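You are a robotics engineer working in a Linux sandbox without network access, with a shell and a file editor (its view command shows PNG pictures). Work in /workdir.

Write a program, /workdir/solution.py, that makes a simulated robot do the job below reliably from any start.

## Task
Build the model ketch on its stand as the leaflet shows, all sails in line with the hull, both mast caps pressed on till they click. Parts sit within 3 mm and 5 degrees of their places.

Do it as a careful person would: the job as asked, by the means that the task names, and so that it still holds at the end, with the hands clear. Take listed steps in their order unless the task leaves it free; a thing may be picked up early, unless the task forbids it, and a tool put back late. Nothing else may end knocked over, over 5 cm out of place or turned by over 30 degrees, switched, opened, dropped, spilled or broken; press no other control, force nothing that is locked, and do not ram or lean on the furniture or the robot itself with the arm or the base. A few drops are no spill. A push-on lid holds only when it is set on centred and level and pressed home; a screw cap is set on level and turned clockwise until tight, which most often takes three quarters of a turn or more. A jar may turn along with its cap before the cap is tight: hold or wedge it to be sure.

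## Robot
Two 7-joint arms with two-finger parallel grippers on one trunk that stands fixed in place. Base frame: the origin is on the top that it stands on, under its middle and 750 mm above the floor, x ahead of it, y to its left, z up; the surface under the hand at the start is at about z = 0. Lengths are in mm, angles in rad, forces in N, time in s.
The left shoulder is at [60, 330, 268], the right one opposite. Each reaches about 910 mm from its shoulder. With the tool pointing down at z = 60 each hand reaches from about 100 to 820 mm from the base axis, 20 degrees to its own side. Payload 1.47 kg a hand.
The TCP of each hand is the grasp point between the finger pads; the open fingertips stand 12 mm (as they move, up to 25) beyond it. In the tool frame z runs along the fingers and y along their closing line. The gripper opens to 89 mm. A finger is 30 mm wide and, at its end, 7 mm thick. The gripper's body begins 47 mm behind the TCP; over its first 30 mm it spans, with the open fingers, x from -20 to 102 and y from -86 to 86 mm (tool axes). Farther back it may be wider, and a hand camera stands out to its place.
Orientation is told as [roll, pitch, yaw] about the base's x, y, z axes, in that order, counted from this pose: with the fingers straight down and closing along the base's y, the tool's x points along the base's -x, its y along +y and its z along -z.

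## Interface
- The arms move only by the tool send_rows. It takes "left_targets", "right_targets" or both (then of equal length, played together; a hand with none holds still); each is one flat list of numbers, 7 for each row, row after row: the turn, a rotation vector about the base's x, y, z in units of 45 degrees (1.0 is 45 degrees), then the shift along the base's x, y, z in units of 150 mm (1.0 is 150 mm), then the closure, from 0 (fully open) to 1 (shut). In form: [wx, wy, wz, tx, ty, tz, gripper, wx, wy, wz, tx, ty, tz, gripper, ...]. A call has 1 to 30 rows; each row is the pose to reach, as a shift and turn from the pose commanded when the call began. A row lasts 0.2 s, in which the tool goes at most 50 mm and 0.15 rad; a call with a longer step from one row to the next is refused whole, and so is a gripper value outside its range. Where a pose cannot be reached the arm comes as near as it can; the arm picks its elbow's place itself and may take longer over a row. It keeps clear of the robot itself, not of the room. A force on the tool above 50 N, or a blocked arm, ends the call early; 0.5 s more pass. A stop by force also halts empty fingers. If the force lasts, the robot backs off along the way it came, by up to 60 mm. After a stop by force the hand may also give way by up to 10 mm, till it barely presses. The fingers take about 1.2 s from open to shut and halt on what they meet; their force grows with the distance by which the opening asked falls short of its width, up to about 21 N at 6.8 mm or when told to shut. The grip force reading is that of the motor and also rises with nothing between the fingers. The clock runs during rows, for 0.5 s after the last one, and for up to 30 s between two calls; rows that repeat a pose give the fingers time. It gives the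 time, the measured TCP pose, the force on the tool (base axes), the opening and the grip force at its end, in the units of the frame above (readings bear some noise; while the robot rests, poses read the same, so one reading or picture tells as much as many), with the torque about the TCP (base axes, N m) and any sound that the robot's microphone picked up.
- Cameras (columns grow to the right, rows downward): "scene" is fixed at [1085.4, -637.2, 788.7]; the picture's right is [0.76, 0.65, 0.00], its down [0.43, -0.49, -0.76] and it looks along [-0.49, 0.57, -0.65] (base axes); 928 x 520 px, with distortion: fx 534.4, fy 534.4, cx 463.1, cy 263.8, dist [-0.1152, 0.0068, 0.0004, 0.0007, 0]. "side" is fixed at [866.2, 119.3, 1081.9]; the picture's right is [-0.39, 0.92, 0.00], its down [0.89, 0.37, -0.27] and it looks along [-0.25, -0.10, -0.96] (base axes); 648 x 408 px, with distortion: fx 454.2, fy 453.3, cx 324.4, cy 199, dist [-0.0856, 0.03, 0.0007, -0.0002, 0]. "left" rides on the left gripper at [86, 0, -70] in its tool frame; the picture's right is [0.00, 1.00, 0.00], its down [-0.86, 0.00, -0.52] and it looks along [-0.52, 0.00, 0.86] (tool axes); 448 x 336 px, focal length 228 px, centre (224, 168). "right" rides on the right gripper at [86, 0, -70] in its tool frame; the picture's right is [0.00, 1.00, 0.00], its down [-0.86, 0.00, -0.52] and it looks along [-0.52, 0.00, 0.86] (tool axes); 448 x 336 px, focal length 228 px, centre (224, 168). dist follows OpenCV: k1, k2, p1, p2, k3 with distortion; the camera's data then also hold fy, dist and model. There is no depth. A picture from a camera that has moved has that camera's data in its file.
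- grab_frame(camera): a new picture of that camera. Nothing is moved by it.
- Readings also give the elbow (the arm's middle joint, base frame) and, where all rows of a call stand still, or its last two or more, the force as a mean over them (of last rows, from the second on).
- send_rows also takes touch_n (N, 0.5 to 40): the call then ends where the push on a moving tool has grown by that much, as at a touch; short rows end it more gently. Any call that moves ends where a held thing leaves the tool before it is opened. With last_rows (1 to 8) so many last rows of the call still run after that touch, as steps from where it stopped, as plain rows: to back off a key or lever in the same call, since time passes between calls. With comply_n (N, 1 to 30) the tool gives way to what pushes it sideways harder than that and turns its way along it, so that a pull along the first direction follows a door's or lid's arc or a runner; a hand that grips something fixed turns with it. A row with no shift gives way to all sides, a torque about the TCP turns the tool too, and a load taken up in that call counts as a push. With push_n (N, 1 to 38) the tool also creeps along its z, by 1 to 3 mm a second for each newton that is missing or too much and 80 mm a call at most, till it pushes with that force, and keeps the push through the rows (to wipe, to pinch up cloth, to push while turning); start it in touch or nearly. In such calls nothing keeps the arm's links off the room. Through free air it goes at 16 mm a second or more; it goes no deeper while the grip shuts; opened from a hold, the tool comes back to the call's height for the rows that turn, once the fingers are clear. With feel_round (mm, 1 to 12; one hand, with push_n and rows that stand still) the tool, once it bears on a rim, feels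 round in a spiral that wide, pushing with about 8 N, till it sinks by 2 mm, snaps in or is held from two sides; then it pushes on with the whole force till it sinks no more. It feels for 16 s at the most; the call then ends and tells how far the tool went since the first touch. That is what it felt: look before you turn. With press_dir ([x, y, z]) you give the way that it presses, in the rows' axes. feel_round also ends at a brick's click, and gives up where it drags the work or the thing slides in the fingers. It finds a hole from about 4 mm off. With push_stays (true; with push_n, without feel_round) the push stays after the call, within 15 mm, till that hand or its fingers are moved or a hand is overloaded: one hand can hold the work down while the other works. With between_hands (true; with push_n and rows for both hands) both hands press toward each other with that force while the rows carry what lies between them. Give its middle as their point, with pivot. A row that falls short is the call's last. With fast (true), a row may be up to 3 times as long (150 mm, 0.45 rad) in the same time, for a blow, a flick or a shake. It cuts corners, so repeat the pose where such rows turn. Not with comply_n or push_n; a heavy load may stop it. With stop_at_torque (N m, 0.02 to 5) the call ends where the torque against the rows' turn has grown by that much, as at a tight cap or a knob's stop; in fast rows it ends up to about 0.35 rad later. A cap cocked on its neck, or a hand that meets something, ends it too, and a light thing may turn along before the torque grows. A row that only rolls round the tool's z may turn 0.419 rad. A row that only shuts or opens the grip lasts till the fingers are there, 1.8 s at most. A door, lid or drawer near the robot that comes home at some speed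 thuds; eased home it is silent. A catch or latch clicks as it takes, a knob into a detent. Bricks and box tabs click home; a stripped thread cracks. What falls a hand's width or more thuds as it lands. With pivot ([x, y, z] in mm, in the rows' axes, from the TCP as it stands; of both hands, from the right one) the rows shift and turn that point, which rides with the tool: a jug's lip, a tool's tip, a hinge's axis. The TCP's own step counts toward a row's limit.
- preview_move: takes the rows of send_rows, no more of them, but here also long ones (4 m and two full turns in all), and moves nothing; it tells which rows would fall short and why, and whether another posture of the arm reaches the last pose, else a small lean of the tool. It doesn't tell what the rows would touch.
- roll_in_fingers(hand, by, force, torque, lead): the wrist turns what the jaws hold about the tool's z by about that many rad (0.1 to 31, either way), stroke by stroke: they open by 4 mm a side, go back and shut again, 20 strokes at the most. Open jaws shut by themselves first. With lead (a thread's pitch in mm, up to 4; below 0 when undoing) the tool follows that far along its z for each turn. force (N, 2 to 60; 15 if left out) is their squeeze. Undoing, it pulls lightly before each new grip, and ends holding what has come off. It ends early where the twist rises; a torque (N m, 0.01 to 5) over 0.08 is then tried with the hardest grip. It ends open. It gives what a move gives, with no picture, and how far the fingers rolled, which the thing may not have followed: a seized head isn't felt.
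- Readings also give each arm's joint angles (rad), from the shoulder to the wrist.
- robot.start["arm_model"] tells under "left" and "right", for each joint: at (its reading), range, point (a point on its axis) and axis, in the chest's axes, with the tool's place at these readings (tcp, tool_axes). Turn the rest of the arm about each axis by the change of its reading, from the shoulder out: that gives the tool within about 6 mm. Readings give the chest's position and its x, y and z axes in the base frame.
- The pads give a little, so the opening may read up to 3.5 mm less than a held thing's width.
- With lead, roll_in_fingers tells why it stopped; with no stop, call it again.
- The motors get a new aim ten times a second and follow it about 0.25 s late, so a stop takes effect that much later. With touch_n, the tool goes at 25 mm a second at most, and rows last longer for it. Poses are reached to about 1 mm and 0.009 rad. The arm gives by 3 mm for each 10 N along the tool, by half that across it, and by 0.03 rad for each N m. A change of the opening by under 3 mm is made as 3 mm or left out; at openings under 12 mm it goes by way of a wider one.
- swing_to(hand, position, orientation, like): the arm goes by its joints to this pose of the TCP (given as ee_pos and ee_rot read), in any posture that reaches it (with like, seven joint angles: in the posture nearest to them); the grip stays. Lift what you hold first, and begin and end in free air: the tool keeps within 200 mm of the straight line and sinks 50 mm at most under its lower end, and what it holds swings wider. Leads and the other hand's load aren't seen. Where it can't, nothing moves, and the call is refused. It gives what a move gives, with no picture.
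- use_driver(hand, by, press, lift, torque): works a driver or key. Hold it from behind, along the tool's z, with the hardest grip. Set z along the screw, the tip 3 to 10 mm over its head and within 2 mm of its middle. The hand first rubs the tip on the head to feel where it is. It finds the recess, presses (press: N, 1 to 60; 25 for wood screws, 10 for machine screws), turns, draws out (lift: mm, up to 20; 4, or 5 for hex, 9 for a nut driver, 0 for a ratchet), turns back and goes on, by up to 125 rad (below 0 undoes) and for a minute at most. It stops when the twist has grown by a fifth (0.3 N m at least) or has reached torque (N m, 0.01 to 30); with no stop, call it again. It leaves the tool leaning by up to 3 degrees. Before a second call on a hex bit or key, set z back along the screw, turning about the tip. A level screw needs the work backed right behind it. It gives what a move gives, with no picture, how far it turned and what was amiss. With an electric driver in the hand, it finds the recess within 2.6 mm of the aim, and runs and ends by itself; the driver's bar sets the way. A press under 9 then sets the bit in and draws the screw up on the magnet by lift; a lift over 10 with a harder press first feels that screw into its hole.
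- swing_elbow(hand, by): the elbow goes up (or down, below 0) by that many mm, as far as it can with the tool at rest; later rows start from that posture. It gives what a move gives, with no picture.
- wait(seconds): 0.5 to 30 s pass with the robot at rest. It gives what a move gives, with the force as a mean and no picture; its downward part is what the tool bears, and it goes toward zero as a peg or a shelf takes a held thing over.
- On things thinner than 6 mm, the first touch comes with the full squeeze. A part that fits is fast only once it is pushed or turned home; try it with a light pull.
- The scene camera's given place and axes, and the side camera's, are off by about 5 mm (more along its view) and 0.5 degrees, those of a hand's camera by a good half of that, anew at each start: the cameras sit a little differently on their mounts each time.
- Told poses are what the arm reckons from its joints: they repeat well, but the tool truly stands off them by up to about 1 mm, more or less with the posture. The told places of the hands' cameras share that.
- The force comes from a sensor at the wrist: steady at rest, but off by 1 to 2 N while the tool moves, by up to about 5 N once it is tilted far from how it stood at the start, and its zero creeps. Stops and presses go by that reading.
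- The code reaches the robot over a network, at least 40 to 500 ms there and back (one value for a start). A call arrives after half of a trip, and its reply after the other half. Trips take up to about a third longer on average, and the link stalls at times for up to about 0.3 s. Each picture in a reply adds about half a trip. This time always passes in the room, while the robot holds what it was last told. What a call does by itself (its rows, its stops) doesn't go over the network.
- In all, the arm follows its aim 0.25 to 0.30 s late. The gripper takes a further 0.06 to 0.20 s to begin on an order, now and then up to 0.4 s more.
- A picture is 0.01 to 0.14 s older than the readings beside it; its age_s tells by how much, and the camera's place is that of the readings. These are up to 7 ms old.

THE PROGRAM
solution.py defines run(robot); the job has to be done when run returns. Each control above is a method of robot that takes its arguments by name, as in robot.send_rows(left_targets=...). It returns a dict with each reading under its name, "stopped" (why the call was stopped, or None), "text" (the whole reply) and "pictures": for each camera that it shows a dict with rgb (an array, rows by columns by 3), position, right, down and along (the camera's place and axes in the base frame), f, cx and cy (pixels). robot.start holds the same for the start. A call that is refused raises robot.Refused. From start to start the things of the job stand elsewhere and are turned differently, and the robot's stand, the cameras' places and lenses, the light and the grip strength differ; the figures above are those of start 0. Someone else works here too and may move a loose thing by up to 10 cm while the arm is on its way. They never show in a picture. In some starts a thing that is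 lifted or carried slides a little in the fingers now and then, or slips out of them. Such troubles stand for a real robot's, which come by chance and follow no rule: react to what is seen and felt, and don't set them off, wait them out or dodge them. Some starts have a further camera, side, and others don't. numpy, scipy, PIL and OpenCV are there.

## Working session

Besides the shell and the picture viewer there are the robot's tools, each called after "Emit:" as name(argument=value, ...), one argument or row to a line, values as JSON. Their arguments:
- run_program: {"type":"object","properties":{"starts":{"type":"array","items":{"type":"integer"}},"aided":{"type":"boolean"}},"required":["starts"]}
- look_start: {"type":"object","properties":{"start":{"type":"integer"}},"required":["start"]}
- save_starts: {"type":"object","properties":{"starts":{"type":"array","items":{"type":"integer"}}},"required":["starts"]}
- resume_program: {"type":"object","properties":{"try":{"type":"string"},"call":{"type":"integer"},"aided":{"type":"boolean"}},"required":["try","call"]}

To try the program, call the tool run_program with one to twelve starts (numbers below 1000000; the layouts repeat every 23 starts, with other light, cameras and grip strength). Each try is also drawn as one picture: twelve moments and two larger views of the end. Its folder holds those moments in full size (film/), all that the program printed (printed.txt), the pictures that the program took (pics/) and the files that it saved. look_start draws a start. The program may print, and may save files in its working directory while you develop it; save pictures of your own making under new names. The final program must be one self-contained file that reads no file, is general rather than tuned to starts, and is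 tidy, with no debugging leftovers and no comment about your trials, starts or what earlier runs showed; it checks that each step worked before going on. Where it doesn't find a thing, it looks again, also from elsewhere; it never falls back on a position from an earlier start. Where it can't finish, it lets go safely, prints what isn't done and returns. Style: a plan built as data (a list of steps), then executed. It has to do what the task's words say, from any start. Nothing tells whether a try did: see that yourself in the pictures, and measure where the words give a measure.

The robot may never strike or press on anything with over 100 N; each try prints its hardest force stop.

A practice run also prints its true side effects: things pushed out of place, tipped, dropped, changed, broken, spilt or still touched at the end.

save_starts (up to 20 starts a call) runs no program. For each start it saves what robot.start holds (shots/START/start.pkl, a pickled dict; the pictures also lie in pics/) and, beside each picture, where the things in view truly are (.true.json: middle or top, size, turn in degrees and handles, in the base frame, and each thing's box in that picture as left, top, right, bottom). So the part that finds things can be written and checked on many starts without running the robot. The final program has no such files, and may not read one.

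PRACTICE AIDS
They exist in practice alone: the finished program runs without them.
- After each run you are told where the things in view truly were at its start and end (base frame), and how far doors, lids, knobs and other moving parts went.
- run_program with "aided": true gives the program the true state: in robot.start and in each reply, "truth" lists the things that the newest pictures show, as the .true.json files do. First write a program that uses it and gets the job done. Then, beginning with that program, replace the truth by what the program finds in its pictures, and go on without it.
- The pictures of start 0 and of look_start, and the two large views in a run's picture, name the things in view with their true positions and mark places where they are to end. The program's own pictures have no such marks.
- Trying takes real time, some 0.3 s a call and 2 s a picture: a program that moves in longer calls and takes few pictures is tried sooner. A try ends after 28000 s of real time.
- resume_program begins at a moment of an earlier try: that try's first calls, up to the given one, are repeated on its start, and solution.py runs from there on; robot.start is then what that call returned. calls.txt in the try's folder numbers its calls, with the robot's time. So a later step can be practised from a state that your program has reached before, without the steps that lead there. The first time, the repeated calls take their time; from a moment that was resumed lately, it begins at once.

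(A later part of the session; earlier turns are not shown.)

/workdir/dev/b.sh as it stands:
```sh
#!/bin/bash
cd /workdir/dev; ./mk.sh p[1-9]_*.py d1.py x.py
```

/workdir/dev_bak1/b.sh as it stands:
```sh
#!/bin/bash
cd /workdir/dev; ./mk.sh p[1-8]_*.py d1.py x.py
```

```bash
cd /workdir/dev; cat x.py; ./b.sh && wc -l ../solution.py; cat t28.py; cat show.py | head -40
```

```text
2277 ../solution.py
from t15 import *
def setup(run,k):
    job=job_of(run,k);e=job.L[k];arm=job.arms[e['side']=='right'];arm.pose=arm.aim=e['tool'];arm.opening=e['open']
    arm.wind=float(Posture(arm.shoulder,arm.pose).wind)
    for p in job.parts.values():
        if p.carrier==arm.side: arm.held=p
    return job,arm
def why(job,arm,goal,opening):
    room=job.room(arm)
    def cl(p): return (round(room.hand_clearance(p,opening),1),round(room.clearance(p@arm.held.pose,arm.held.shape),1) if arm.held else 20)
    for p in (arm.pose,goal):
        P=Posture(arm.shoulder,p);print(p[:3,3].round(0),cl(p),'span %.0f bend %.0f roll %.0f wind %.0f'%(P.span,P.bend,P.roll,P.wind),room.arm_clearance(arm.shoulder,p[None]))
    for h in (160,240,320,400):
        a,b=[shift(z=max(0,h-p[2,3]))@p for p in (arm.pose,goal)];last,w,out=arm.pose,arm.wind,[]
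        for s in (a,b,goal):
            ps,w=leg(arm.shoulder,last,s,w);last=s;ps=np.array(ps);P=Posture(arm.shoulder,ps)
            out.append((bool(P.possible(8).all()),int(P.span.max()),int(P.bend.min()),int(P.roll.max()),float(min(min(cl(p)) for p in ps)),round(float(room.arm_clearance(arm.shoulder,ps)))))
        print(h,out)
if __name__=='__main__':
    job,arm=setup('027_start19',55);p=arm.held
    for like in likes_of(p.kind):
        pose=shift(z=10)@job.goal(p)@shift(z=13)@inv(p.pose);o=job.beside(arm,pose);print(o is None)
        why(job,arm,shift(z=30)@pose if o is None else o,arm.opening)
    job,arm=setup('027_start6',132);p=job.parts['cask'];t=job.direct(p);print(t.arm.side,arm.side,t.cost)
    why(job,t.arm,p.pose@t.first@t.grasp@shift(z=-BACK_OFF),80)
"show.py RUN 'v1,v2' 'names' [scale w h lines]"
from devlib import *
SH={'stand':STAND,'board':BOARD,'holders':HOLDERS,'leaflet':LEAFLET,**{n:k.shape for n,k in KINDS.items()}}
def bodies_at(L,k):
    return {n:Body(p,SH[n],n,c) for n,(p,c,*_) in L[k]['state']['bodies'].items() if p is not None}
if __name__=='__main__':
    L,V=load_meta(sys.argv[1]);ks=eval('['+sys.argv[2]+']');names=sys.argv[3].split(',')
    a=[float(x) for x in sys.argv[4:]]+[None]*5;sc=a[0] or 3;w=int(a[1] or 150);h=int(a[2] or 130);mode=a[3] if a[3] is not None else 2
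    ims=[];lab=[]
    for k in ks:
        k,j=k if isinstance(k,tuple) else (k,k)
        B=bodies_at(L,j);bs=[B[n] for n in names if n in B and B[n].carrier in (None,V[k].side)]
        for lines in {2:(False,True),1:(True,),0:(False,)}[mode]:
            ims.append(overlay(V[k],bs,fingers_of(V[k]),sc,(w,h),1.25,lines));lab.append(k)
    tile(ims,int(a[4] or max(1,1800//(w*sc))),'/workdir/v/a.png',1,lab)
```

Emit:
run_program(
  starts=[1,4,5,7,10,14],
  aided=true,
)

```text
start 1: the program ran to its end; ended at 2249 s after 1678 calls; force stops 0; side effects: none; picture: runs/030_start1/film.png
truly, at the start (base frame, mm): red lower hull middle [725.0, -280.0, 28.0], turned 90.0 degrees; blue upper hull middle [725.0, 180.0, 34.0], turned 90.0 degrees; rudder middle [650.0, -402.0, 49.0], turned 90.0 degrees; bowsprit middle [650.0, 259.0, 25.0], turned -82.0 degrees; deck cabin middle [618.0, -312.0, 25.0], turned -87.0 degrees; lifebuoy middle [707.0, -103.0, 15.0], turned -119.0 degrees; water cask middle [656.0, -201.0, 21.0], turned -142.0 degrees; dinghy middle [780.0, -77.0, 14.0], turned 98.0 degrees; fore hatch middle [600.0, 125.0, 18.0], turned -138.0 degrees; long mast middle [575.0, 345.0, 109.0], turned 90.0 degrees; short mast middle [575.0, -445.0, 71.0], turned 90.0 degrees; large sail middle [460.0, -346.0, 75.0], turned 90.0 degrees; topsail middle [460.0, 306.0, 42.0], turned 90.0 degrees; small sail middle [545.0, -349.0, 63.0], turned 90.0 degrees; foresail middle [540.0, 238.0, 84.0], turned 90.0 degrees; mast cap middle [666.0, 136.0, 18.0], turned 44.0 degrees
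truly, at the end (base frame, mm): red lower hull middle [550.0, -59.0, 58.0], turned 90.0 degrees; blue upper hull middle [550.0, -59.0, 88.0], turned 90.0 degrees; rudder middle [550.0, -210.0, 78.0], turned 90.0 degrees; bowsprit middle [550.0, 103.0, 91.0], turned -108.0 degrees; deck cabin middle [550.0, -127.0, 101.0], turned 90.0 degrees; lifebuoy middle [550.0, -127.0, 111.0], turned -102.0 degrees; water cask middle [550.0, -94.0, 97.0], turned -7.0 degrees; dinghy middle [550.0, -52.0, 95.0], turned 90.0 degrees; fore hatch middle [550.0, 11.0, 94.0], turned 90.0 degrees; long mast middle [550.0, -17.0, 185.0], turned 90.0 degrees; short mast middle [550.0, -161.0, 147.0], turned 90.0 degrees; large sail middle [550.0, -78.0, 175.0], turned 90.0 degrees; topsail middle [551.0, -57.0, 236.0], turned 92.0 degrees; small sail middle [549.0, -200.0, 162.0], turned 89.0 degrees; foresail middle [553.0, 72.0, 160.0], turned 90.0 degrees; mast cap middle [550.0, -162.0, 204.0], turned -77.0 degrees
[620/146 t471 c283 v47] SETBACK the blue hull slipped out
[689/164 t546 c330 v58] SETBACK the blue hull slipped out
[735/181 t601 c361 v65] SETBACK no grasp serves for the blue hull
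The ketch is built.

start 4: the program ran to its end; ended at 1001 s after 636 calls; force stops 0; side effects: none; picture: runs/030_start4/film.png
truly, at the start (base frame, mm): red lower hull middle [625.0, -330.0, 28.0], turned 90.0 degrees; blue upper hull middle [625.0, 130.0, 34.0], turned 90.0 degrees; rudder middle [550.0, -452.0, 49.0], turned 90.0 degrees; bowsprit middle [550.0, 209.0, 25.0], turned -79.0 degrees; deck cabin middle [500.0, -443.0, 25.0], turned 177.0 degrees; lifebuoy middle [683.0, -279.0, 4.0], turned -70.0 degrees; water cask middle [560.0, -80.0, 21.0], turned 146.0 degrees; dinghy middle [510.0, -290.0, 19.0], turned 156.0 degrees; fore hatch middle [662.0, -65.0, 18.0], turned 121.0 degrees; long mast middle [475.0, 295.0, 109.0], turned 90.0 degrees; short mast middle [475.0, -495.0, 71.0], turned 90.0 degrees; large sail middle [360.0, -396.0, 75.0], turned 90.0 degrees; topsail middle [360.0, 256.0, 42.0], turned 90.0 degrees; small sail middle [445.0, -399.0, 63.0], turned 90.0 degrees; foresail middle [440.0, 188.0, 84.0], turned 90.0 degrees; mast cap middle [566.0, -272.0, 18.0], turned -1.0 degrees
truly, at the end (base frame, mm): red lower hull middle [417.0, -125.0, 46.0], turned -94.0 degrees; blue upper hull middle [625.0, 131.0, 34.0], turned 90.0 degrees; rudder middle [550.0, -452.0, 49.0], turned 90.0 degrees; bowsprit middle [550.0, 210.0, 25.0], turned -52.0 degrees; deck cabin middle [500.0, -443.0, 25.0], turned 177.0 degrees; lifebuoy middle [683.0, -279.0, 4.0], turned -70.0 degrees; water cask middle [560.0, -80.0, 21.0], turned 146.0 degrees; dinghy middle [510.0, -290.0, 19.0], turned 156.0 degrees; fore hatch middle [662.0, -65.0, 18.0], turned 121.0 degrees; long mast middle [475.0, 295.0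, 109.0], turned 90.0 degrees; short mast middle [475.0, -495.0, 71.0], turned 90.0 degrees; large sail middle [360.0, -396.0, 75.0], turned 90.0 degrees; topsail middle [360.0, 256.0, 41.0], turned 90.0 degrees; small sail middle [445.0, -399.0, 62.0], turned 90.0 degrees; foresail middle [440.0, 189.0, 84.0], turned 90.0 degrees; mast cap middle [567.0, -272.0, 18.0], turned -1.0 degrees
[520/144 t306 c155 v27] SETBACK the red hull is not to be seen under the hand
[645/148 t440 c265 v43] SETBACK the red hull does not go in
[807/154 t623 c401 v62] SETBACK the red hull does not sit right
[871/158 t710 c465 v75] SETBACK the red hull does not sit right
[931/168 t790 c512 v86] SETBACK no grasp serves for the red hull
[997/179 t878 c566 v98] SETBACK no grasp serves for the red hull
[1062/190 t976 c622 v109] SETBACK no grasp serves for the red hull
Stopped: no grasp serves for the red hull. Not done: fit red hull, fit blue hull, fit rudder, fit bowsprit, fit cask, fit hatch, f

start 5: the program ran to its end; ended at 1500 s after 801 calls; force stops 0; side effects: none; picture: runs/030_start5/film.png
truly, at the start (base frame, mm): red lower hull middle [825.0, -330.0, 28.0], turned 90.0 degrees; blue upper hull middle [823.0, 119.0, 34.0], turned 90.0 degrees; rudder middle [750.0, -452.0, 49.0], turned 90.0 degrees; bowsprit middle [750.0, 209.0, 25.0], turned -76.0 degrees; deck cabin middle [706.0, -571.0, 15.0], turned -115.0 degrees; lifebuoy middle [856.0, -77.0, 15.0], turned 157.0 degrees; water cask middle [672.0, 40.0, 21.0], turned 34.0 degrees; dinghy middle [714.0, -297.0, 19.0], turned -40.0 degrees; fore hatch middle [735.0, -12.0, 18.0], turned 45.0 degrees; long mast middle [675.0, 295.0, 109.0], turned 90.0 degrees; short mast middle [675.0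, -495.0, 71.0], turned 90.0 degrees; large sail middle [560.0, -396.0, 75.0], turned 90.0 degrees; topsail middle [560.0, 256.0, 42.0], turned 90.0 degrees; small sail middle [645.0, -399.0, 63.0], turned 90.0 degrees; foresail middle [640.0, 188.0, 84.0], turned 90.0 degrees; mast cap middle [669.0, 103.0, 18.0], turned -166.0 degrees
truly, at the end (base frame, mm): red lower hull middle [589.0, -137.0, 36.0], turned 89.0 degrees; blue upper hull middle [823.0, 120.0, 34.0], turned 90.0 degrees; rudder middle [750.0, -452.0, 49.0], turned 90.0 degrees; bowsprit middle [570.0, 109.0, 15.0], turned -79.0 degrees; deck cabin middle [706.0, -571.0, 15.0], turned -115.0 degrees; lifebuoy middle [856.0, -77.0, 15.0], turned 157.0 degrees; water cask middle [564.0, -259.0, 21.0], turned 126.0 degrees; dinghy middle [714.0, -297.0, 19.0], turned -40.0 degrees; fore hatch middle [735.0, -12.0, 18.0], turned 45.0 degrees; long mast middle [675.0, 295.0, 109.0], turned 90.0 degrees; short mast middle [675.0, -495.0, 71.0], turned 90.0 degrees; large sail middle [560.0, -396.0, 75.0], turned 90.0 degrees; topsail middle [560.0, 256.0, 41.0], turned 90.0 degrees; small sail middle [645.0, -399.0, 62.0], turned 90.0 degrees; foresail middle [640.0, 189.0, 84.0], turned 90.0 degrees; mast cap middle [543.0, -220.0, 18.0], turned 42.0 degrees
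[1024/367 t750 c355 v54] SETBACK the red hull is not to be seen under the hand
[1096/384 t836 c399 v62] SETBACK the grip missed the red hull
[1150/399 t910 c439 v70] SETBACK the grip missed the red hull
[1323/416 t1085 c563 v87] SETBACK the red hull slipped out
[1410/440 t1196 c618 v99] SETBACK the red hull is not to be seen under the hand
[1542/462 t1342 c712 v117] SETBACK the red hull does not go in
[1660/482 t1479 c789 v128] SETBACK the red hull slipped out
Stopped: the red hull slipped out. Not done: fit red hull, fit blue hull, fit rudder, fit bowsprit, fit cask, fit hatch, fit dingh

start 7: the program ran to its end; ended at 1314 s after 856 calls; force stops 0; side effects: none; picture: runs/030_start7/film.png
truly, at the start (base frame, mm): red lower hull middle [699.0, -433.0, 28.0], turned -105.0 degrees; blue upper hull middle [675.0, 180.0, 34.0], turned 90.0 degrees; rudder middle [600.0, -402.0, 49.0], turned 90.0 degrees; bowsprit middle [600.0, 259.0, 25.0], turned -85.0 degrees; deck cabin middle [587.0, -507.0, 15.0], turned 172.0 degrees; lifebuoy middle [717.0, -172.0, 15.0], turned 50.0 degrees; water cask middle [705.0, -68.0, 21.0], turned 180.0 degrees; dinghy middle [558.0, 165.0, 19.0], turned 107.0 degrees; fore hatch middle [540.0, 277.0, 18.0], turned -132.0 degrees; long mast middle [525.0, 345.0, 109.0], turned 90.0 degrees; short mast middle [525.0, -445.0, 71.0], turned 90.0 degrees; large sail middle [410.0, -346.0, 75.0], turned 90.0 degrees; topsail middle [410.0, 306.0, 42.0], turned 90.0 degrees; small sail middle [495.0, -349.0, 63.0], turned 90.0 degrees; foresail middle [490.0, 238.0, 84.0], turned 90.0 degrees; mast cap middle [672.0, -76.0, 18.0], turned -97.0 degrees
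truly, at the end (base frame, mm): red lower hull middle [500.0, -60.0, 58.0], turned 90.0 degrees; blue upper hull middle [500.0, -60.0, 88.0], turned 90.0 degrees; rudder middle [499.0, -211.0, 78.0], turned 90.0 degrees; bowsprit middle [500.0, 102.0, 91.0], turned -152.0 degrees; deck cabin middle [587.0, -507.0, 15.0], turned 172.0 degrees; lifebuoy middle [717.0, -172.0, 15.0], turned 50.0 degrees; water cask middle [499.0, -94.0, 97.0], turned -119.0 degrees; dinghy middle [448.0, 150.0, 19.0], turned -28.0 degrees; fore hatch middle [500.0, 10.0, 94.0], turned 89.0 degrees; long mast middle [525.0, 345.0, 109.0], turned 90.0 degrees; short mast middle [525.0, -445.0, 71.0], turned 90.0 degrees; large sail middle [410.0, -346.0, 75.0], turned 90.0 degrees; topsail middle [410.0, 306.0, 41.0], turned 90.0 degrees; small sail middle [495.0, -349.0, 62.0], turned 90.0 degrees; foresail middle [490.0, 239.0, 84.0], turned 90.0 degrees; mast cap middle [550.0, -285.0, 18.0], turned 82.0 degrees
[347/79 t235 c130 v23] SETBACK the dinghy slipped out
[948/175 t847 c578 v103] SETBACK no grasp serves for the dinghy
[1001/185 t921 c622 v110] SETBACK no grasp serves for the dinghy
[1050/194 t990 c663 v117] SETBACK no grasp serves for the dinghy
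[1108/205 t1071 c713 v124] SETBACK no grasp serves for the dinghy
[1157/213 t1134 c750 v130] SETBACK no grasp serves for the dinghy
[1212/221 t1208 c795 v137] SETBACK no grasp serves for the dinghy
[1269/231 t1285 c841 v144] SETBACK no grasp serves for the dinghy
Stopped: no grasp serves for the dinghy. Not done: fit dinghy, fit cabin, fit lifebuoy, fit short mast, fit long mast, fit small s

start 10: the program ran to its end; ended at 1462 s after 750 calls; force stops 0; side effects: none; picture: runs/030_start10/film.png
truly, at the start (base frame, mm): red lower hull middle [775.0, -280.0, 28.0], turned 90.0 degrees; blue upper hull middle [808.0, 275.0, 34.0], turned -95.0 degrees; rudder middle [700.0, -402.0, 49.0], turned 90.0 degrees; bowsprit middle [700.0, 259.0, 25.0], turned -87.0 degrees; deck cabin middle [638.0, -285.0, 25.0], turned 155.0 degrees; lifebuoy middle [753.0, -100.0, 15.0], turned 139.0 degrees; water cask middle [678.0, 78.0, 21.0], turned 85.0 degrees; dinghy middle [621.0, -215.0, 19.0], turned 149.0 degrees; fore hatch middle [694.0, -65.0, 18.0], turned -63.0 degrees; long mast middle [625.0, 345.0, 109.0], turned 90.0 degrees; short mast middle [625.0, -445.0, 71.0], turned 90.0 degrees; large sail middle [510.0, -346.0, 75.0], turned 90.0 degrees; topsail middle [510.0, 306.0, 42.0], turned 90.0 degrees; small sail middle [595.0, -349.0, 63.0], turned 90.0 degrees; foresail middle [590.0, 238.0, 84.0], turned 90.0 degrees; mast cap middle [653.0, 228.0, 18.0], turned -178.0 degrees
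truly, at the end (base frame, mm): red lower hull middle [651.0, -65.0, 58.0], turned 77.0 degrees; blue upper hull middle [555.0, -52.0, 32.0], turned 83.0 degrees; rudder middle [700.0, -402.0, 49.0], turned 90.0 degrees; bowsprit middle [700.0, 259.0, 25.0], turned -57.0 degrees; deck cabin middle [638.0, -285.0, 25.0], turned 155.0 degrees; lifebuoy middle [753.0, -100.0, 15.0], turned 139.0 degrees; water cask middle [678.0, 78.0, 21.0], turned 84.0 degrees; dinghy middle [547.0, 132.0, 19.0], turned 30.0 degrees; fore hatch middle [707.0, -69.0, 18.0], turned -64.0 degrees; long mast middle [625.0, 345.0, 109.0], turned 90.0 degrees; short mast middle [625.0, -445.0, 71.0], turned 90.0 degrees; large sail middle [510.0, -346.0, 75.0], turned 90.0 degrees; topsail middle [510.0, 306.0, 41.0], turned 90.0 degrees; small sail middle [595.0, -349.0, 62.0], turned 90.0 degrees; foresail middle [590.0, 239.0, 84.0], turned 90.0 degrees; mast cap middle [653.0, 228.0, 18.0], turned -178.0 degrees
[651/113 t580 c303 v48] SETBACK the blue hull does not sit right
[1201/236 t1355 c687 v126] SETBACK the blue hull is nowhere to be seen
Stopped: dev: no more searching. Not done: fit blue hull, fit rudder, fit bowsprit, fit cask, fit hatch, fit dinghy, fit cabin, fi

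start 14: the program ran to its end; ended at 2113 s after 1430 calls; force stops 0; side effects: none; picture: runs/030_start14/film.png
truly, at the start (base frame, mm): red lower hull middle [625.0, -330.0, 28.0], turned 90.0 degrees; blue upper hull middle [626.0, 184.0, 34.0], turned 96.0 degrees; rudder middle [550.0, -452.0, 49.0], turned 90.0 degrees; bowsprit middle [550.0, 209.0, 25.0], turned -82.0 degrees; deck cabin middle [495.0, -336.0, 25.0], turned -165.0 degrees; lifebuoy middle [502.0, -268.0, 15.0], turned -166.0 degrees; water cask middle [552.0, -181.0, 21.0], turned 8.0 degrees; dinghy middle [527.0, -109.0, 19.0], turned -59.0 degrees; fore hatch middle [471.0, 227.0, 18.0], turned 160.0 degrees; long mast middle [475.0, 295.0, 109.0], turned 90.0 degrees; short mast middle [475.0, -495.0, 71.0], turned 90.0 degrees; large sail middle [360.0, -396.0, 75.0], turned 90.0 degrees; topsail middle [360.0, 256.0, 42.0], turned 90.0 degrees; small sail middle [445.0, -399.0, 63.0], turned 90.0 degrees; foresail middle [440.0, 188.0, 84.0], turned 90.0 degrees; mast cap middle [523.0, -37.0, 18.0], turned 54.0 degrees
truly, at the end (base frame, mm): red lower hull middle [450.0, -109.0, 58.0], turned 90.0 degrees; blue upper hull middle [450.0, -109.0, 88.0], turned 90.0 degrees; rudder middle [450.0, -260.0, 78.0], turned 90.0 degrees; bowsprit middle [450.0, 53.0, 91.0], turned -148.0 degrees; deck cabin middle [450.0, -177.0, 101.0], turned -90.0 degrees; lifebuoy middle [449.0, -177.0, 111.0], turned 106.0 degrees; water cask middle [450.0, -144.0, 97.0], turned 53.0 degrees; dinghy middle [450.0, -101.0, 95.0], turned -90.0 degrees; fore hatch middle [450.0, -39.0, 94.0], turned 90.0 degrees; long mast middle [450.0, -67.0, 184.0], turned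 101.0 degrees; short mast middle [450.0, -211.0, 147.0], turned 93.0 degrees; large sail middle [450.0, -128.0, 175.0], turned 90.0 degrees; topsail middle [449.0, -107.0, 236.0], turned 89.0 degrees; small sail middle [449.0, -250.0, 162.0], turned 89.0 degrees; foresail middle [450.0, 22.0, 160.0], turned 90.0 degrees; mast cap middle [450.0, -212.0, 204.0], turned -7.0 degrees
The ketch is built.
```

```bash
cd /workdir; grep -n "" runs/030_start4/log.txt | sed -n '1,70p' | cut -c1-210
```

```text
1:[16/3 t13 c9 v0] tray 0.60 [ 449.1 -100.2   11.2]
2:[17/3 t13 c9 v0] leaflet 0.51 [291.8 -64.8  -0.6]
3:[127/7 t147 c87 v16] offset [ 0.3 -0.6  0.5]
4:[127/7 t147 c87 v16] offset [-0.3  0.6  1.2]
5:[128/8 t147 c87 v16] leaflet 0.52 [ 2.935e+02 -7.180e+01  2.000e-01]
6:[156/22 t155 c91 v17] found red hull 0.80 at [ 624.7 -329.8   26.6] hd 89.9 tilt 0.3 TRUE [625.0, -330.0, 28.0] 90.0 0
7:[156/22 t155 c91 v17] found blue hull 0.56 at [624.8 128.2  33.9] hd 90.0 tilt 1.3 TRUE [625.0, 130.0, 34.0] 90.0 0
8:[231/48 t155 c91 v17] found cask 0.65 at [560.2 -80.9  19.9] hd -0.1 tilt 0.3 TRUE [560.0, -80.0, 21.0] 146.0 0
9:[231/48 t155 c91 v17] found dinghy 0.63 at [ 509.6 -290.8   19.3] hd 155.0 tilt 0.2 TRUE [510.0, -290.0, 19.0] 156.0 0
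10:[231/48 t155 c91 v17] found hatch 0.55 at [661.9 -66.2  17.4] hd 31.3 tilt 0.2 TRUE [662.0, -65.0, 18.0] 121.0 0
11:[231/48 t155 c91 v17] found mizzen cap 0.53 at [519.3  18.5  18.3] hd 176.8 tilt 89.9 TRUE [566.0, -272.0, 18.0] -1.0 87
12:[231/48 t155 c91 v17] found cabin 0.49 at [ 499.6 -443.1   25.2] hd -2.1 tilt 0.2 TRUE [500.0, -443.0, 25.0] 177.0 0
13:[231/48 t155 c91 v17] found main cap 0.46 at [ 566.8 -273.2   16.7] hd 176.1 tilt 85.2 TRUE [566.0, -272.0, 18.0] -1.0 87
14:[231/48 t155 c91 v17] found lifebuoy 0.32 at [ 683. -281.    4.] hd 0.0 tilt 0.0 TRUE [683.0, -279.0, 4.0] -70.0 0
15:[232/48 t155 c91 v17] == fit red hull
16:[235/49 t155 c91 v17]   handy? red hull 0
17:[240/50 t155 c91 v17]   handy? blue hull 0
18:[245/52 t155 c91 v17]   handy? rudder 4
19:[251/53 t155 c91 v17]   handy? bowsprit 9
20:[277/66 t155 c91 v17]   handy? cask 2
21:[281/67 t155 c91 v17]   handy? hatch 7
22:[284/68 t155 c91 v17]   handy? dinghy 6
23:[288/70 t155 c91 v17]   handy? cabin 6
24:[290/71 t155 c91 v17]   handy? lifebuoy 9
25:[292/72 t155 c91 v17]   handy? short mast 0
26:[294/74 t155 c91 v17]   handy? long mast 0
27:[298/76 t155 c91 v17]   handy? small sail 2
28:[304/80 t155 c91 v17]   handy? large sail 3
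29:[306/82 t155 c91 v17]   handy? topsail 2
30:[307/82 t155 c91 v17]   handy? foresail 0
31:[339/84 t203 c103 v19]     lead 0.54 0.44
32:[339/84 t203 c103 v19]   examined mizzen cap ground 2 views 0.54 (0.54) at [519.2  19.   18.2] hd -179.1 tilt 89.7 TRUE [566.0, -272.0, 18.0] -1.0 87
33:[341/86 t203 c103 v19]   handy? mizzen cap None
34:[442/140 t203 c103 v19]   stopovers [23, 22, 21, 21, 68, 71, 74, 69] enough 21
35:[442/140 t203 c103 v19]   take mizzen cap right cost 4.6 tilt 0 grasp [22.  0.  7.] z [-1. -0. -0.] x [ 0.  0. -1.] open 33.1
36:[457/140 t240 c108 v20]     hover 0.48 at [519.1  19.1  18.2] hd 89.7 tilt 89.6 TRUE [566.0, -272.0, 18.0] -1.0 87
37:[461/140 t247 c113 v21]     gripped 14.8 force [ 0.3  0.1 -0.7]
38:[467/140 t251 c118 v23]     held [0.25 0.2 ] gain [0.1  0.12]  opening 14.8 moved [-0.2  0.  -0.3] [0.  0.1 0. ] force [ 0.3  0.4 -0.9]
39:[478/140 t259 c124 v24]     held [0.4  0.23] gain [0.01 0.1 ]  opening 14.8 moved [-0.3  0.  -0.2] [ 0.  -0.5  0.1] force [ 0.5  0.1 -0.6]
40:[483/140 t264 c128 v24]       left 8.2 against -0.1 across [ 0.7 -0.2  0. ] aside [0. 0. 0.] None
41:[484/140 t265 c129 v24]       left 6.1 against -0.2 across [ 0.4 -0.6  0. ] aside [ 0.2 -0.1  0. ] None
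42:[485/140 t266 c130 v24]       left 3.8 against -0.3 across [ 0.8 -0.2  0. ] aside [ 0.3 -0.2  0. ] None
43:[486/140 t267 c131 v24]       left 2.2 against 0.2 across [ 1.  -0.2  0. ] aside [ 0.6 -0.3  0. ] None
44:[489/140 t268 c133 v24]       left -0.2 against 3.7 across [-0.8 -1.4  0. ] aside [ 1.  -0.4  0. ] None
45:[497/142 t272 c136 v24]   handy? mizzen cap 16
46:[498/143 t272 c136 v24]   handy? main cap 16
47:[510/143 t293 c148 v26]     lead 0.84 0.53
48:[510/143 t293 c148 v26]   examined red hull ground 2 views 0.83 (0.84) at [ 624.4 -329.4   27.7] hd 89.9 tilt 0.1 TRUE [625.0, -329.0, 28.0] 90.0 0
49:[511/144 t293 c148 v26]   take red hull right cost 0.1 tilt 0 grasp [ 0.   0.  31.9] z [ 0.  0. -1.] x [-1.  0.  0.] open 72
50:[520/144 t306 c155 v27]     hover 0.12 at [ 624.6 -329.3   27.7] hd 89.6 tilt 0.1 TRUE [625.0, -267.0, 28.0] 90.0 0
51:[520/144 t306 c155 v27] SETBACK the red hull is not to be seen under the hand
52:[534/145 t324 c167 v29]   review 0.64 [0.5 0.1]
53:[542/145 t340 c178 v31]     lead 0.30 0.38
54:[542/145 t340 c178 v31]   examined red hull ground 2 views 0.34 (0.38) at [ 627.1 -322.4   28.5] hd -85.8 tilt 0.2 TRUE [625.0, -267.0, 28.0] 90.0 0
55:[543/146 t340 c178 v31]   take red hull right cost 0.1 tilt 0 grasp [ 0.   0.  27.9] z [ 0.  0. -1.] x [-1.  0.  0.] open 72
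56:[549/146 t353 c186 v32]     hover 0.31 at [ 627.1 -322.3   28.5] hd -85.7 tilt 0.1 TRUE [625.0, -267.0, 28.0] 90.0 0
57:[554/146 t361 c191 v33]     gripped 52.6 force [ 0.4  0.  -0.3]
58:[559/146 t364 c196 v35]     held [0.3  0.39] gain [ 0.01 -0.03]  opening 52.6 moved [0.1 0.5 0.8] [-0.2  0.4 -0.2] force [ 0.6  0.1 -1.4]
59:[574/146 t378 c204 v36]     held [0.36 0.39] gain [ 0.05 -0.03]  opening 52.6 moved [0.  0.6 0.8] [-0.3  0.2 -0.3] force [ 0.8  0.  -1.2]
60:[574/146 t378 c204 v36]     seat 0.75 0.75 0.00  moved [ 0.5  0.2 -0. ] [-0.   0.   0.1]
61:[578/146 t381 c207 v37]     held [0.33 0.38] gain [ 0.01 -0.04]  opening 52.6 moved [0.  0.7 0.8] [-0.3  0.2 -0.3] force [ 0.4  0.  -1.3]
62:[579/147 t381 c207 v37]     seat 0.67 -0.01 0.35 MOVED moved [ 0.   2.1 -0. ] [0. 0. 2.]
63:[583/147 t384 c210 v38]     held [0.34 0.37] gain [ 0.02 -0.04]  opening 52.6 moved [0.1 0.7 0.8] [-0.3  0.2 -0.2] force [ 0.4  0.  -1.2]
64:[583/147 t384 c210 v38]     seat 0.25 0.17 0.73 MOVED moved [-8.4  1.9  0.1] [-0.  -0.  -3.3]
65:[587/147 t388 c214 v38]       left 11.8 against 1.5 across [-0.2  0.5 -0. ] aside [-0.  0. -0.] None
66:[587/147 t389 c215 v38]       left 11.6 against 5.0 across [-0.4 -1.3  0. ] aside [-0.   0.2 -0. ] None
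67:[588/147 t391 c217 v38]       left 11.5 against 3.6 across [-1.3 -0.8  0. ] aside [-0.3 -0.7  0. ] None
68:[591/147 t394 c219 v38]       left 11.2 against 2.6 across [-0.7 -0.3  0. ] aside [-1.1 -1.2  0. ] None
69:[593/147 t396 c221 v38]       left 11.1 against 2.8 across [-1.3 -0.4  0. ] aside [-1.9 -1.5  0. ] None
70:[595/147 t398 c223 v38]       left 10.4 against 3.2 across [-1.  -0.4  0. ] aside [-2.8 -1.8  0. ] None
```

```bash
cd /workdir; cat > dev/lg.sh <<'E'
#!/bin/bash
# lg.sh RUN from to  (log without the feed lines)
grep -n "" /workdir/runs/$1/log.txt | sed -n "$2,$3p" | grep -v -E "   left |handy\? .* [0-9]$|  press |  ease " | sed -E 's/\[[0-9]+\/[0-9]+ t([0-9]+) c[0-9]+ v([0-9]+)\]/t\1 v\2/; s/ +/ /g; s/\.0([],])/\1/g' | cut -c1-${4:-170}
E
chmod +x dev/lg.sh; dev/lg.sh 030_start4 70 200 | head -50; echo; dev/lg.sh 030_start5 1 400 | grep -v held | head -90
```

```text
73:t403 v39 held [0.35 0.39] gain [ 0.02 -0.01] opening 51.8 moved [0.1 0.6 0.7] [-0.2 0.3 -0.2] force [-1.8 1. 1.5]
74:t403 v39 seat 0.44 0.13 0.77 MOVED moved [ 8.1 0.9 -0. ] [ 0.1 -0. 1.3]
75:t403 v39 fed False short 10.5 rel [-3.4 12.2 10.5]
76:t407 v40 held [0.36 0.38] gain [ 0.06 -0.05] opening 51.8 moved [0.1 0.6 0.8] [-0.2 0.2 -0.2] force [ 0.6 -0.2 -1.4]
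77:t407 v40 seat 0.75 0.75 0.00 moved [ 0.2 -4.9 0.1] [ 0. -0. 0.1]
78:t410 v41 held [0.33 0.36] gain [ 0.01 -0.04] opening 51.8 moved [0. 0.6 0.7] [-0.2 0.1 -0.2] force [ 0.8 0.2 -1. ]
79:t410 v41 seat 0.67 0.01 0.01 moved [ 0. 0. -0.] [0. 0. 0.]
80:t413 v42 held [0.34 0.35] gain [ 0.01 -0.03] opening 51.8 moved [0. 0.5 0.8] [-0.2 0.3 -0. ] force [ 0.4 -0.2 -1.2]
81:t413 v42 seat 0.60 0.23 0.63 MOVED moved [-7.4 4.8 0. ] [-0. 0. -2.3]
95:t439 v43 held [0.34 0.31] gain [ 0.01 -0.02] opening 51.8 moved [0.2 0.6 0.9] [-0.2 0.9 -0.4] force [-0.3 -0.2 2.4]
96:t439 v43 seat 0.41 0.16 0.77 MOVED moved [ 7.3 -0.7 -0.1] [-0.1 0. 2.1]
97:t439 v43 fed False short 10.2 rel [-0.6 12.5 10.2]
98:t440 v43 SETBACK the red hull does not go in
99:t469 v45 review 0.68 [0.1 0. ]
100:t486 v46 held [0.32 0.4 ] gain [-0. -0.02] opening 51.8 moved [0.1 0.6 0.7] [-0.2 0.6 -0.2] force [ 0.6 0. -1.2]
105:t513 v48 lead 0.39 0.34
106:t521 v49 lead 0.41 0.34
107:t521 v49 examined red hull ground 3 views 0.39 (0.41) at [ 627.2 -312.6 27.4] hd -84.8 tilt 1.0 TRUE [625, -266, 28] 92.0 0
108:t521 v49 take red hull right cost 0.1 tilt 1 grasp [ 0. 0. 31.9] z [ 0. 0. -1.] x [-1. 0. 0.] open 72
109:t539 v50 hover 0.32 at [ 627.3 -312.6 27.4] hd -84.6 tilt 1.1 TRUE [625, -266, 28] 92.0 0
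110:t547 v51 gripped 52.9 force [ 0.3 -0.2 -0.1]
111:t550 v53 held [0.3 0.34] gain [ 0.05 -0.03] opening 52.9 moved [0.1 0.2 0.3] [-0.1 0.3 -0.6] force [ 0.3 0. -1.5]
112:t564 v54 held [0.33 0.21] gain [ 0.06 -0.03] opening 52.6 moved [-0. 0.3 -0.1] [-0.1 0.3 -0.9] force [ 0.4 -0.1 -1. ]
113:t564 v54 seat 0.75 0.75 0.00 moved [ 0.1 -4.3 0.1] [ 0. -0. -0.]
114:t567 v55 held [0.29 0.31] gain [ 0.06 -0.06] opening 52.6 moved [0.2 0.3 0.1] [-0.1 0.6 -0.6] force [ 0.4 -0.1 -1.4]
115:t567 v55 seat 0.67 -0.02 0.55 MOVED moved [-9.5 5.8 0. ] [ 0.2 0. -1.9]
116:t569 v56 held [0.33 0.22] gain [ 0.01 -0.01] opening 52.6 moved [0.1 0.3 0. ] [-0.1 0.6 -0.8] force [ 0.2 -0.1 -1.1]
117:t569 v56 seat 0.41 0.13 0.58 MOVED moved [-6.9 7.3 -0.1] [-0.2 0. -1.2]
128:t591 v57 held [0.32 0.34] gain [ 0.05 -0.16] opening 52.6 moved [ 0.2 0.3 -0.2] [-0.1 0.9 -0.4] force [-1. -0.4 2.1]
129:t591 v57 seat 0.34 0.13 0.48 moved [-0.2 0.3 -0.2] [0.1 0. 0.1]
130:t591 v57 fed True short 5.1 rel [-1.5 3.2 5.1]
131:t595 v58 held [0.33 0.34] gain [ 0.05 -0.07] opening 52.6 moved [ 0.2 0.3 -0.2] [-0.1 0.8 -0.4] force [ 0.6 -0.3 -1.4]
132:t595 v58 seat 0.04 0.04 0.00 moved [0. 0. 0.] [0. 0. 0.]
133:t598 v59 held [0.31 0.33] gain [ 0.06 -0.15] opening 52.6 moved [ 0.2 0.4 -0.3] [-0.1 0.7 -0.5] force [ 0.3 0.1 -1.5]
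134:t598 v59 seat 0.03 -0.01 0.68 MOVED moved [-8.6 4.3 0.1] [0. 0. 0.]
135:t601 v60 held [0.33 0.33] gain [ 0.08 -0.15] opening 52.6 moved [ 0.2 0.4 -0.3] [-0.1 0.7 -0.5] force [ 0.4 0.2 -1.2]
136:t601 v60 seat 0.45 0.14 0.56 MOVED moved [-5.2 7.9 0. ] [-0. -0. -0.2]
141:t611 v60 fed True short -3.4 rel [ 0. 0. -3.4]
142:t623 v62 seat 0.13 0.14 0.15 moved [0. 0. 0.] [0. 0. 0.]
143:t623 v62 examined red hull seat 2 views 0.39 (0.39) at [417.7 -86.2 56.5] hd 87.0 tilt 3.4 TRUE [417, -128, 46] -95.0 3
144:t623 v62 error red hull [-3.7 2.4 -1.1] 3.5 [0.4 3.4 0.3]
145:t623 v62 SETBACK the red hull does not sit right
146:t637 v64 review 0.53 [0.3 0.1]
147:t649 v66 seat 0.10 0.15 0.15 moved [0. 0. 0.] [0. 0. 0.]
148:t649 v66 examined red hull seat 2 views 0.30 (0.32) at [418. -86.1 52.6] hd 86.4 tilt 3.9 TRUE [417, -128, 46] -95.0 3
149:t649 v66 error red hull [-3.2 3.1 -5.1] 4.0 [ 3.3 2.2 -0.3]
150:t649 v66 take red hull left cost 0.0 tilt 4 grasp [ 0. 0. 27.9] z [ 0. 0. -1.] x [-1. 0. 0.] open 72
151:t665 v67 hover 0.38 at [418.1 -86.5 52.6] hd 87.6 tilt 4.0 TRUE [417, -128, 46] -95.0 3
152:t673 v68 gripped 52.6 force [ 0. -0.1 0.6]
153:t677 v70 held [0.21 0.22] gain [0.21 0.17] opening 52.6 moved [-0.1 0.1 0.2] [-0. -0.4 0.2] force [-0.1 0.1 -0.8]

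1:t10 v0 tray 0.66 [ 662.2 -117.9 9.5]
2:t10 v0 leaflet 0.43 [495.7 -89.3 1.2]
3:t165 v16 offset [ 0. -0. 0.2]
4:t165 v16 offset [-0. 0. 1.8]
5:t165 v16 leaflet 0.37 [477. -86.5 0.9]
6:t175 v17 found red hull 0.85 at [ 825.2 -328.7 25.2] hd 90.1 tilt 0.5 TRUE [825, -330, 28] 90.0 0
7:t175 v17 found blue hull 0.54 at [822.6 118.5 33.3] hd 90.0 tilt 0.7 TRUE [823, 119, 34] 90.0 0
8:t175 v17 found dinghy 0.68 at [ 714.1 -297.3 18.3] hd 139.5 tilt 0.1 TRUE [714, -297, 19] -40.0 0
9:t175 v17 found cask 0.55 at [671.4 39.7 19.8] hd 0.3 tilt 0.2 TRUE [672, 40, 21] 34.0 0
10:t175 v17 found hatch 0.53 at [735. -11.3 17.7] hd 45.2 tilt 0.3 TRUE [735, -12, 18] 45.0 0
11:t175 v17 found mizzen cap 0.48 at [700.1 208.7 18.2] hd 53.2 tilt 89.9 TRUE [669, 103, 18] -166.0 90
12:t175 v17 found cabin 0.43 at [ 706.8 -571.1 14.1] hd 64.2 tilt 0.1 TRUE [706, -571, 15] -115.0 0
13:t175 v17 found main cap 0.43 at [668.8 103.5 18.2] hd -165.2 tilt 90.0 TRUE [669, 103, 18] -166.0 90
14:t175 v17 found lifebuoy 0.43 at [855.9 -77.1 15. ] hd -0.1 tilt 0.1 TRUE [856, -77, 15] 157.0 0
15:t175 v17 == fit red hull
16:t218 v19 lead 0.85 0.54
17:t218 v19 examined red hull ground 2 views 0.83 (0.85) at [ 825. -328.7 27.5] hd 90.2 tilt 0.0 TRUE [825, -330, 28] 90.0 0
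18:t218 v19 handy? red hull 14
19:t242 v21 lead 0.58 0.26
20:t242 v21 examined blue hull ground 2 views 0.57 (0.58) at [822.6 118.5 34.3] hd 89.9 tilt 1.1 TRUE [823, 119, 34] 90.0 0
21:t242 v21 handy? blue hull 27
23:t265 v23 examined bowsprit holder 2 views 0.66 (0.68) at [749.9 209.6 25.4] hd 90.2 tilt 0.6 TRUE [750, 209, 25] -76.0 90
24:t265 v23 handy? bowsprit None
25:t265 v23 stopovers [63, 22] enough 29
26:t265 v23 take bowsprit left cost 8.8 tilt 1 grasp [54. 0. 22.8] z [ 0. 0. -1.] x [-1. 0. 0.] open 26
27:t275 v24 hover 0.68 at [749.9 209.8 25.4] hd 90.0 tilt 0.6 TRUE [750, 209, 25] -76.0 90
28:t282 v25 gripped 8.1 force [ 0.2 -0.2 -0.1]
32:t311 v28 handy? bowsprit 12
33:t365 v30 lead 0.66 0.00
34:t365 v30 examined cask ground 2 views 0.66 (0.66) at [672. 40.3 21.1] hd 11.8 tilt 0.3 TRUE [672, 40, 21] 33.0 0
35:t365 v30 handy? cask None
36:t365 v30 stopovers [4] enough 14
37:t365 v30 take cask right cost 2.3 tilt 8 grasp [-2.1 -0. 31.9] z [ 0.13 0. -0.99] x [0.99 0. 0.13] open 34.1
38:t419 v31 hover 0.59 at [672. 40.3 21.1] hd 26.8 tilt 0.3 TRUE [672, 40, 21] 33.0 0
39:t427 v32 gripped 15.5 force [-0.4 -0.2 0.2]
48:t498 v37 lead 0.59 0.00
49:t498 v37 examined lifebuoy ground 2 views 0.53 (0.59) at [856.1 -76.5 15.5] hd 0.1 tilt 0.1 TRUE [856, -77, 15] 157.0 0
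50:t498 v37 handy? lifebuoy None
57:t552 v39 lead 0.54 0.41
58:t552 v39 examined mizzen cap ground 2 views 0.53 (0.54) at [700.5 209.5 18.3] hd 51.1 tilt 90.0 TRUE [669, 103, 18] -166.0 90
59:t552 v39 handy? mizzen cap 24
60:t552 v39 stopovers [27, 26, 27, 29, 26, 22, 24, 25, 36, 19] enough 22
61:t552 v39 take mizzen cap left cost 4.6 tilt 0 grasp [21. 0. 7.] z [-1. -0. -0.] x [ 0. 0. -1.] open 33.1
62:t593 v40 hover 0.50 at [700.8 209.4 18.2] hd -4.8 tilt 90.0 TRUE [669, 103, 18] -166.0 90
63:t600 v41 gripped 14.9 force [ 0. -0.1 0.1]
68:t627 v44 handy? mizzen cap 14
69:t650 v46 lead 0.54 0.35
70:t650 v46 examined main cap ground 2 views 0.53 (0.54) at [668.9 103.1 18.3] hd -162.8 tilt 89.9 TRUE [669, 103, 18] -166.0 90
71:t650 v46 handy? main cap None
72:t650 v46 stopovers [28] enough 28
73:t650 v46 take main cap left cost 13.3 tilt 15 grasp [-21.6 0. 7.6] z [ 0.97 0. -0.26] x [-0.26 0. -0.97] open 33.1
74:t681 v47 hover 0.49 at [669.1 103.3 18.3] hd -71.1 tilt 89.9 TRUE [669, 103, 18] -166.0 90
75:t688 v48 gripped 14.9 force [ 0.4 -0.1 0. ]
80:t718 v51 handy? main cap 15
81:t741 v53 lead 0.84 0.54
82:t741 v53 examined red hull ground 2 views 0.83 (0.84) at [ 825.3 -328.6 27.5] hd 90.1 tilt 0.0 TRUE [825, -330, 28] 90.0 0
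83:t741 v53 take red hull right cost 13.7 tilt 16 grasp [-0. 3.2 33. ] z [ 0. -0.28 -0.96] x [1. 0. 0.] open 72
84:t750 v54 hover 0.04 at [ 825. -328.7 27.5] hd 89.8 tilt 0.1 TRUE [825, -239, 28] 90.0 0
85:t750 v54 SETBACK the red hull is not to be seen under the hand
86:t766 v56 review 0.61 [0.3 0. ]
87:t782 v58 lead 0.60 0.00
88:t782 v58 examined lifebuoy ground 2 views 0.55 (0.60) at [856.3 -76.6 15.3] hd 11.9 tilt 0.1 TRUE [856, -77, 15] 157.0 0
89:t782 v58 handy? lifebuoy None
90:t808 v60 lead 0.26 0.32
91:t808 v60 examined red hull ground 2 views 0.30 (0.32) at [ 820.5 -325.3 27.7] hd -96.5 tilt 0.6 TRUE [825, -239, 28] 90.0 0
92:t808 v60 take red hull right cost 17.2 tilt 22 grasp [ 6.8 -3.2 35.3] z [ 0.25 0.28 -0.93] x [0.97 0. 0.26] open 72
93:t826 v61 hover 0.23 at [ 820.6 -325.3 27.7] hd -96.5 tilt 0.6 TRUE [825, -239, 28] 90.0 0
94:t835 v62 gripped 45.3 force [0.6 0.5 1.2]
95:t836 v62 SETBACK the grip missed the red hull
96:t853 v64 review 0.63 [0.2 0.1]
97:t867 v66 lead 0.61 0.00
98:t867 v66 examined lifebuoy ground 2 views 0.56 (0.61) at [856.2 -76.4 15.2] hd 11.9 tilt 0.0 TRUE [856, -77, 15] 157.0 0
99:t867 v66 handy? lifebuoy None
100:t893 v68 lead 0.34 0.25
101:t893 v68 examined red hull ground 2 views 0.32 (0.34) at [ 816. -320.5 27.6] hd -100.9 tilt 0.9 TRUE [827, -238, 28] 86.0 0
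102:t893 v68 take red hull right cost 19.0 tilt 27 grasp [30. -3.2 36. ] z [ 0.37 0.28 -0.89] x [-0.92 0. -0.38] open 72
103:t901 v69 hover 0.24 at [ 816. -320.4 27.6] hd -100.5 tilt 0.9 TRUE [827, -238, 28] 86.0 0
104:t908 v70 gripped 40.3 force [-0.2 0. 1.1]
105:t910 v70 SETBACK the grip missed the red hull
106:t925 v72 review 0.67 [0. 0.1]
107:t942 v74 lead 0.57 0.00
108:t942 v74 examined lifebuoy ground 2 views 0.51 (0.57) at [856.2 -76.8 15.4] hd 12.0 tilt 0.1 TRUE [856, -77, 15] 157.0 0
109:t942 v74 handy? lifebuoy None
110:t968 v76 lead 0.38 0.29
111:t968 v76 examined red hull ground 2 views 0.37 (0.38) at [ 820.8 -316. 27.9] hd -95.5 tilt 0.5 TRUE [833, -238, 28] 78.0 0
112:t968 v76 take red hull right cost 20.8 tilt 18 grasp [-26.5 -3.2 33.6] z [ 0.13 0.28 -0.95] x [0.99 0. 0.13] open 72
113:t986 v77 hover 0.36 at [ 820.8 -316.4 27.9] hd -95.6 tilt 0.5 TRUE [833, -238, 28] 78.0 0
114:t995 v78 gripped 49.9 force [-9.2 0.9 2.1]
117:t1013 v81 seat 0.68 0.68 0.00 moved [-0.4 0. -0.2] [0.1 0. 0.1]
119:t1016 v82 seat 0.63 0.40 0.62 moved [ 0.1 -0. -0.2] [-0.1 0. -0.1]
```

```bash
cd /workdir; grep -n "==\|SETBACK" runs/030_start10/log.txt | cut -c1-100; dev/lg.sh 030_start10 15 400 | grep -i -A30 "take blue" | head -90
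```

```text
15:[245/43 t181 c102 v17] == fit red hull
65:[553/109 t465 c230 v37] == fit blue hull
85:[651/113 t580 c303 v48] SETBACK the blue hull does not sit right
130:[1201/236 t1355 c687 v126] SETBACK the blue hull is nowhere to be seen
132:[1215/236 t1383 c701 v128] SETBACK dev: no more searching
134:[1225/237 t1399 c711 v130] SETBACK dev: no more searching
136:[1235/238 t1413 c720 v132] SETBACK dev: no more searching
138:[1242/238 t1427 c729 v134] SETBACK dev: no more searching
140:[1249/239 t1441 c738 v136] SETBACK dev: no more searching
68:t495 v39 take blue hull left cost 23.0 tilt 54 grasp [-28.3 -2.8 10.9] z [-0.76 0.28 -0.59] x [-0.61 0. 0.79] open 75.8
69:t516 v40 hover 0.60 at [807.6 275.8 33.9] hd -95.1 tilt 0.3 TRUE [808, 275, 34] -95.0 0
70:t525 v41 gripped 59.8 force [1.5 0.4 1.2]
71:t529 v43 held [0.11 0.16] gain [0.09 0.06] opening 58.7 moved [ 0.1 0. -0.3] [0.3 0.3 0.2] force [ 0.2 -0.6 -2.7]
72:t550 v44 held [0.05 0.15] gain [0.11 0.02] opening 57.2 moved [0.2 0.1 0.1] [-0.1 0.1 -0.2] force [-1.6 1.2 -1.5]
73:t550 v44 seat 0.76 0.76 0.00 moved [0.4 0.2 0. ] [ 0.1 0.9 -0.1]
74:t554 v45 held [0.07 0.14] gain [0.15 0.04] opening 57.6 moved [ 0.3 0. -0. ] [-0.2 0.3 -0.3] force [-6.5 2.3 1.4]
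75:t554 v45 seat 0.75 0.00 0.00 moved [ 0.1 0. -0. ] [-0. 0. -0.1]
76:t557 v46 held [0.07 0.14] gain [0.1 0.01] opening 57.6 moved [ 0.3 0.1 -0.1] [-0.2 -0.2 -0.5] force [-9.9 0.4 3.7]
77:t557 v46 seat 0.70 0.35 0.35 moved [-0. 0. 0.] [-0. -0. 0.]
82:t566 v46 fed True short 1.0 rel [-0.2 0.1 1.1]
83:t580 v48 seat 0.18 0.18 0.21 moved [0. 0. 0.] [0. 0. 0.]
84:t580 v48 examined blue hull seat 2 views -0.18 (0.06) at [599.9 -60.3 88. ] hd 90.8 tilt 1.2 TRUE [555, -52, 32] 83.0 131
85:t580 v48 SETBACK the blue hull does not sit right
86:t602 v50 review 0.05 [0.8 0.2]
87:t615 v52 seat 0.13 0.03 0.03 moved [0. 0. 0.] [0. 0. 0.]
88:t615 v52 examined blue hull seat 2 views -0.14 (0.07) at [599.9 -60.3 88.3] hd 90.2 tilt 1.3 TRUE [555, -52, 32] 83.0 131
89:t631 v54 seat 0.10 0.10 0.10 moved [0. 0. 0.] [0. 0. 0.]
90:t631 v54 examined blue hull seat 2 views -0.21 (0.02) at [600.1 -60.4 87.9] hd 90.1 tilt 0.9 TRUE [555, -52, 32] 83.0 131
91:t650 v58 search blue hull 4 views [0.28, 0.25, 0.12, 0.05]
92:t676 v60 lead 0.24 0.18
93:t676 v60 examined blue hull ground 2 views 0.26 (0.27) at [470.8 -39.1 26.5] hd -86.6 tilt 123.1 TRUE [555, -52, 32] 83.0 131
94:t691 v62 lead 0.23 0.17
95:t691 v62 examined blue hull ground 2 views 0.20 (0.23) at [469.2 -73.2 21. ] hd 91.4 tilt 130.7 TRUE [555, -52, 32] 83.0 131
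96:t708 v64 lead 0.21 0.14
97:t708 v64 examined blue hull ground 2 views 0.15 (0.21) at [ 662.6 -124.9 32.1] hd 73.1 tilt 131.7 TRUE [555, -52, 32] 83.0 131
98:t829 v76 search blue hull 12 views [0.33, 0.32, 0.31, 0.26]
99:t867 v78 lead 0.19 0.15
100:t884 v79 lead 0.19 0.16
101:t892 v80 lead 0.18 0.16
102:t900 v81 lead 0.19 0.17
```

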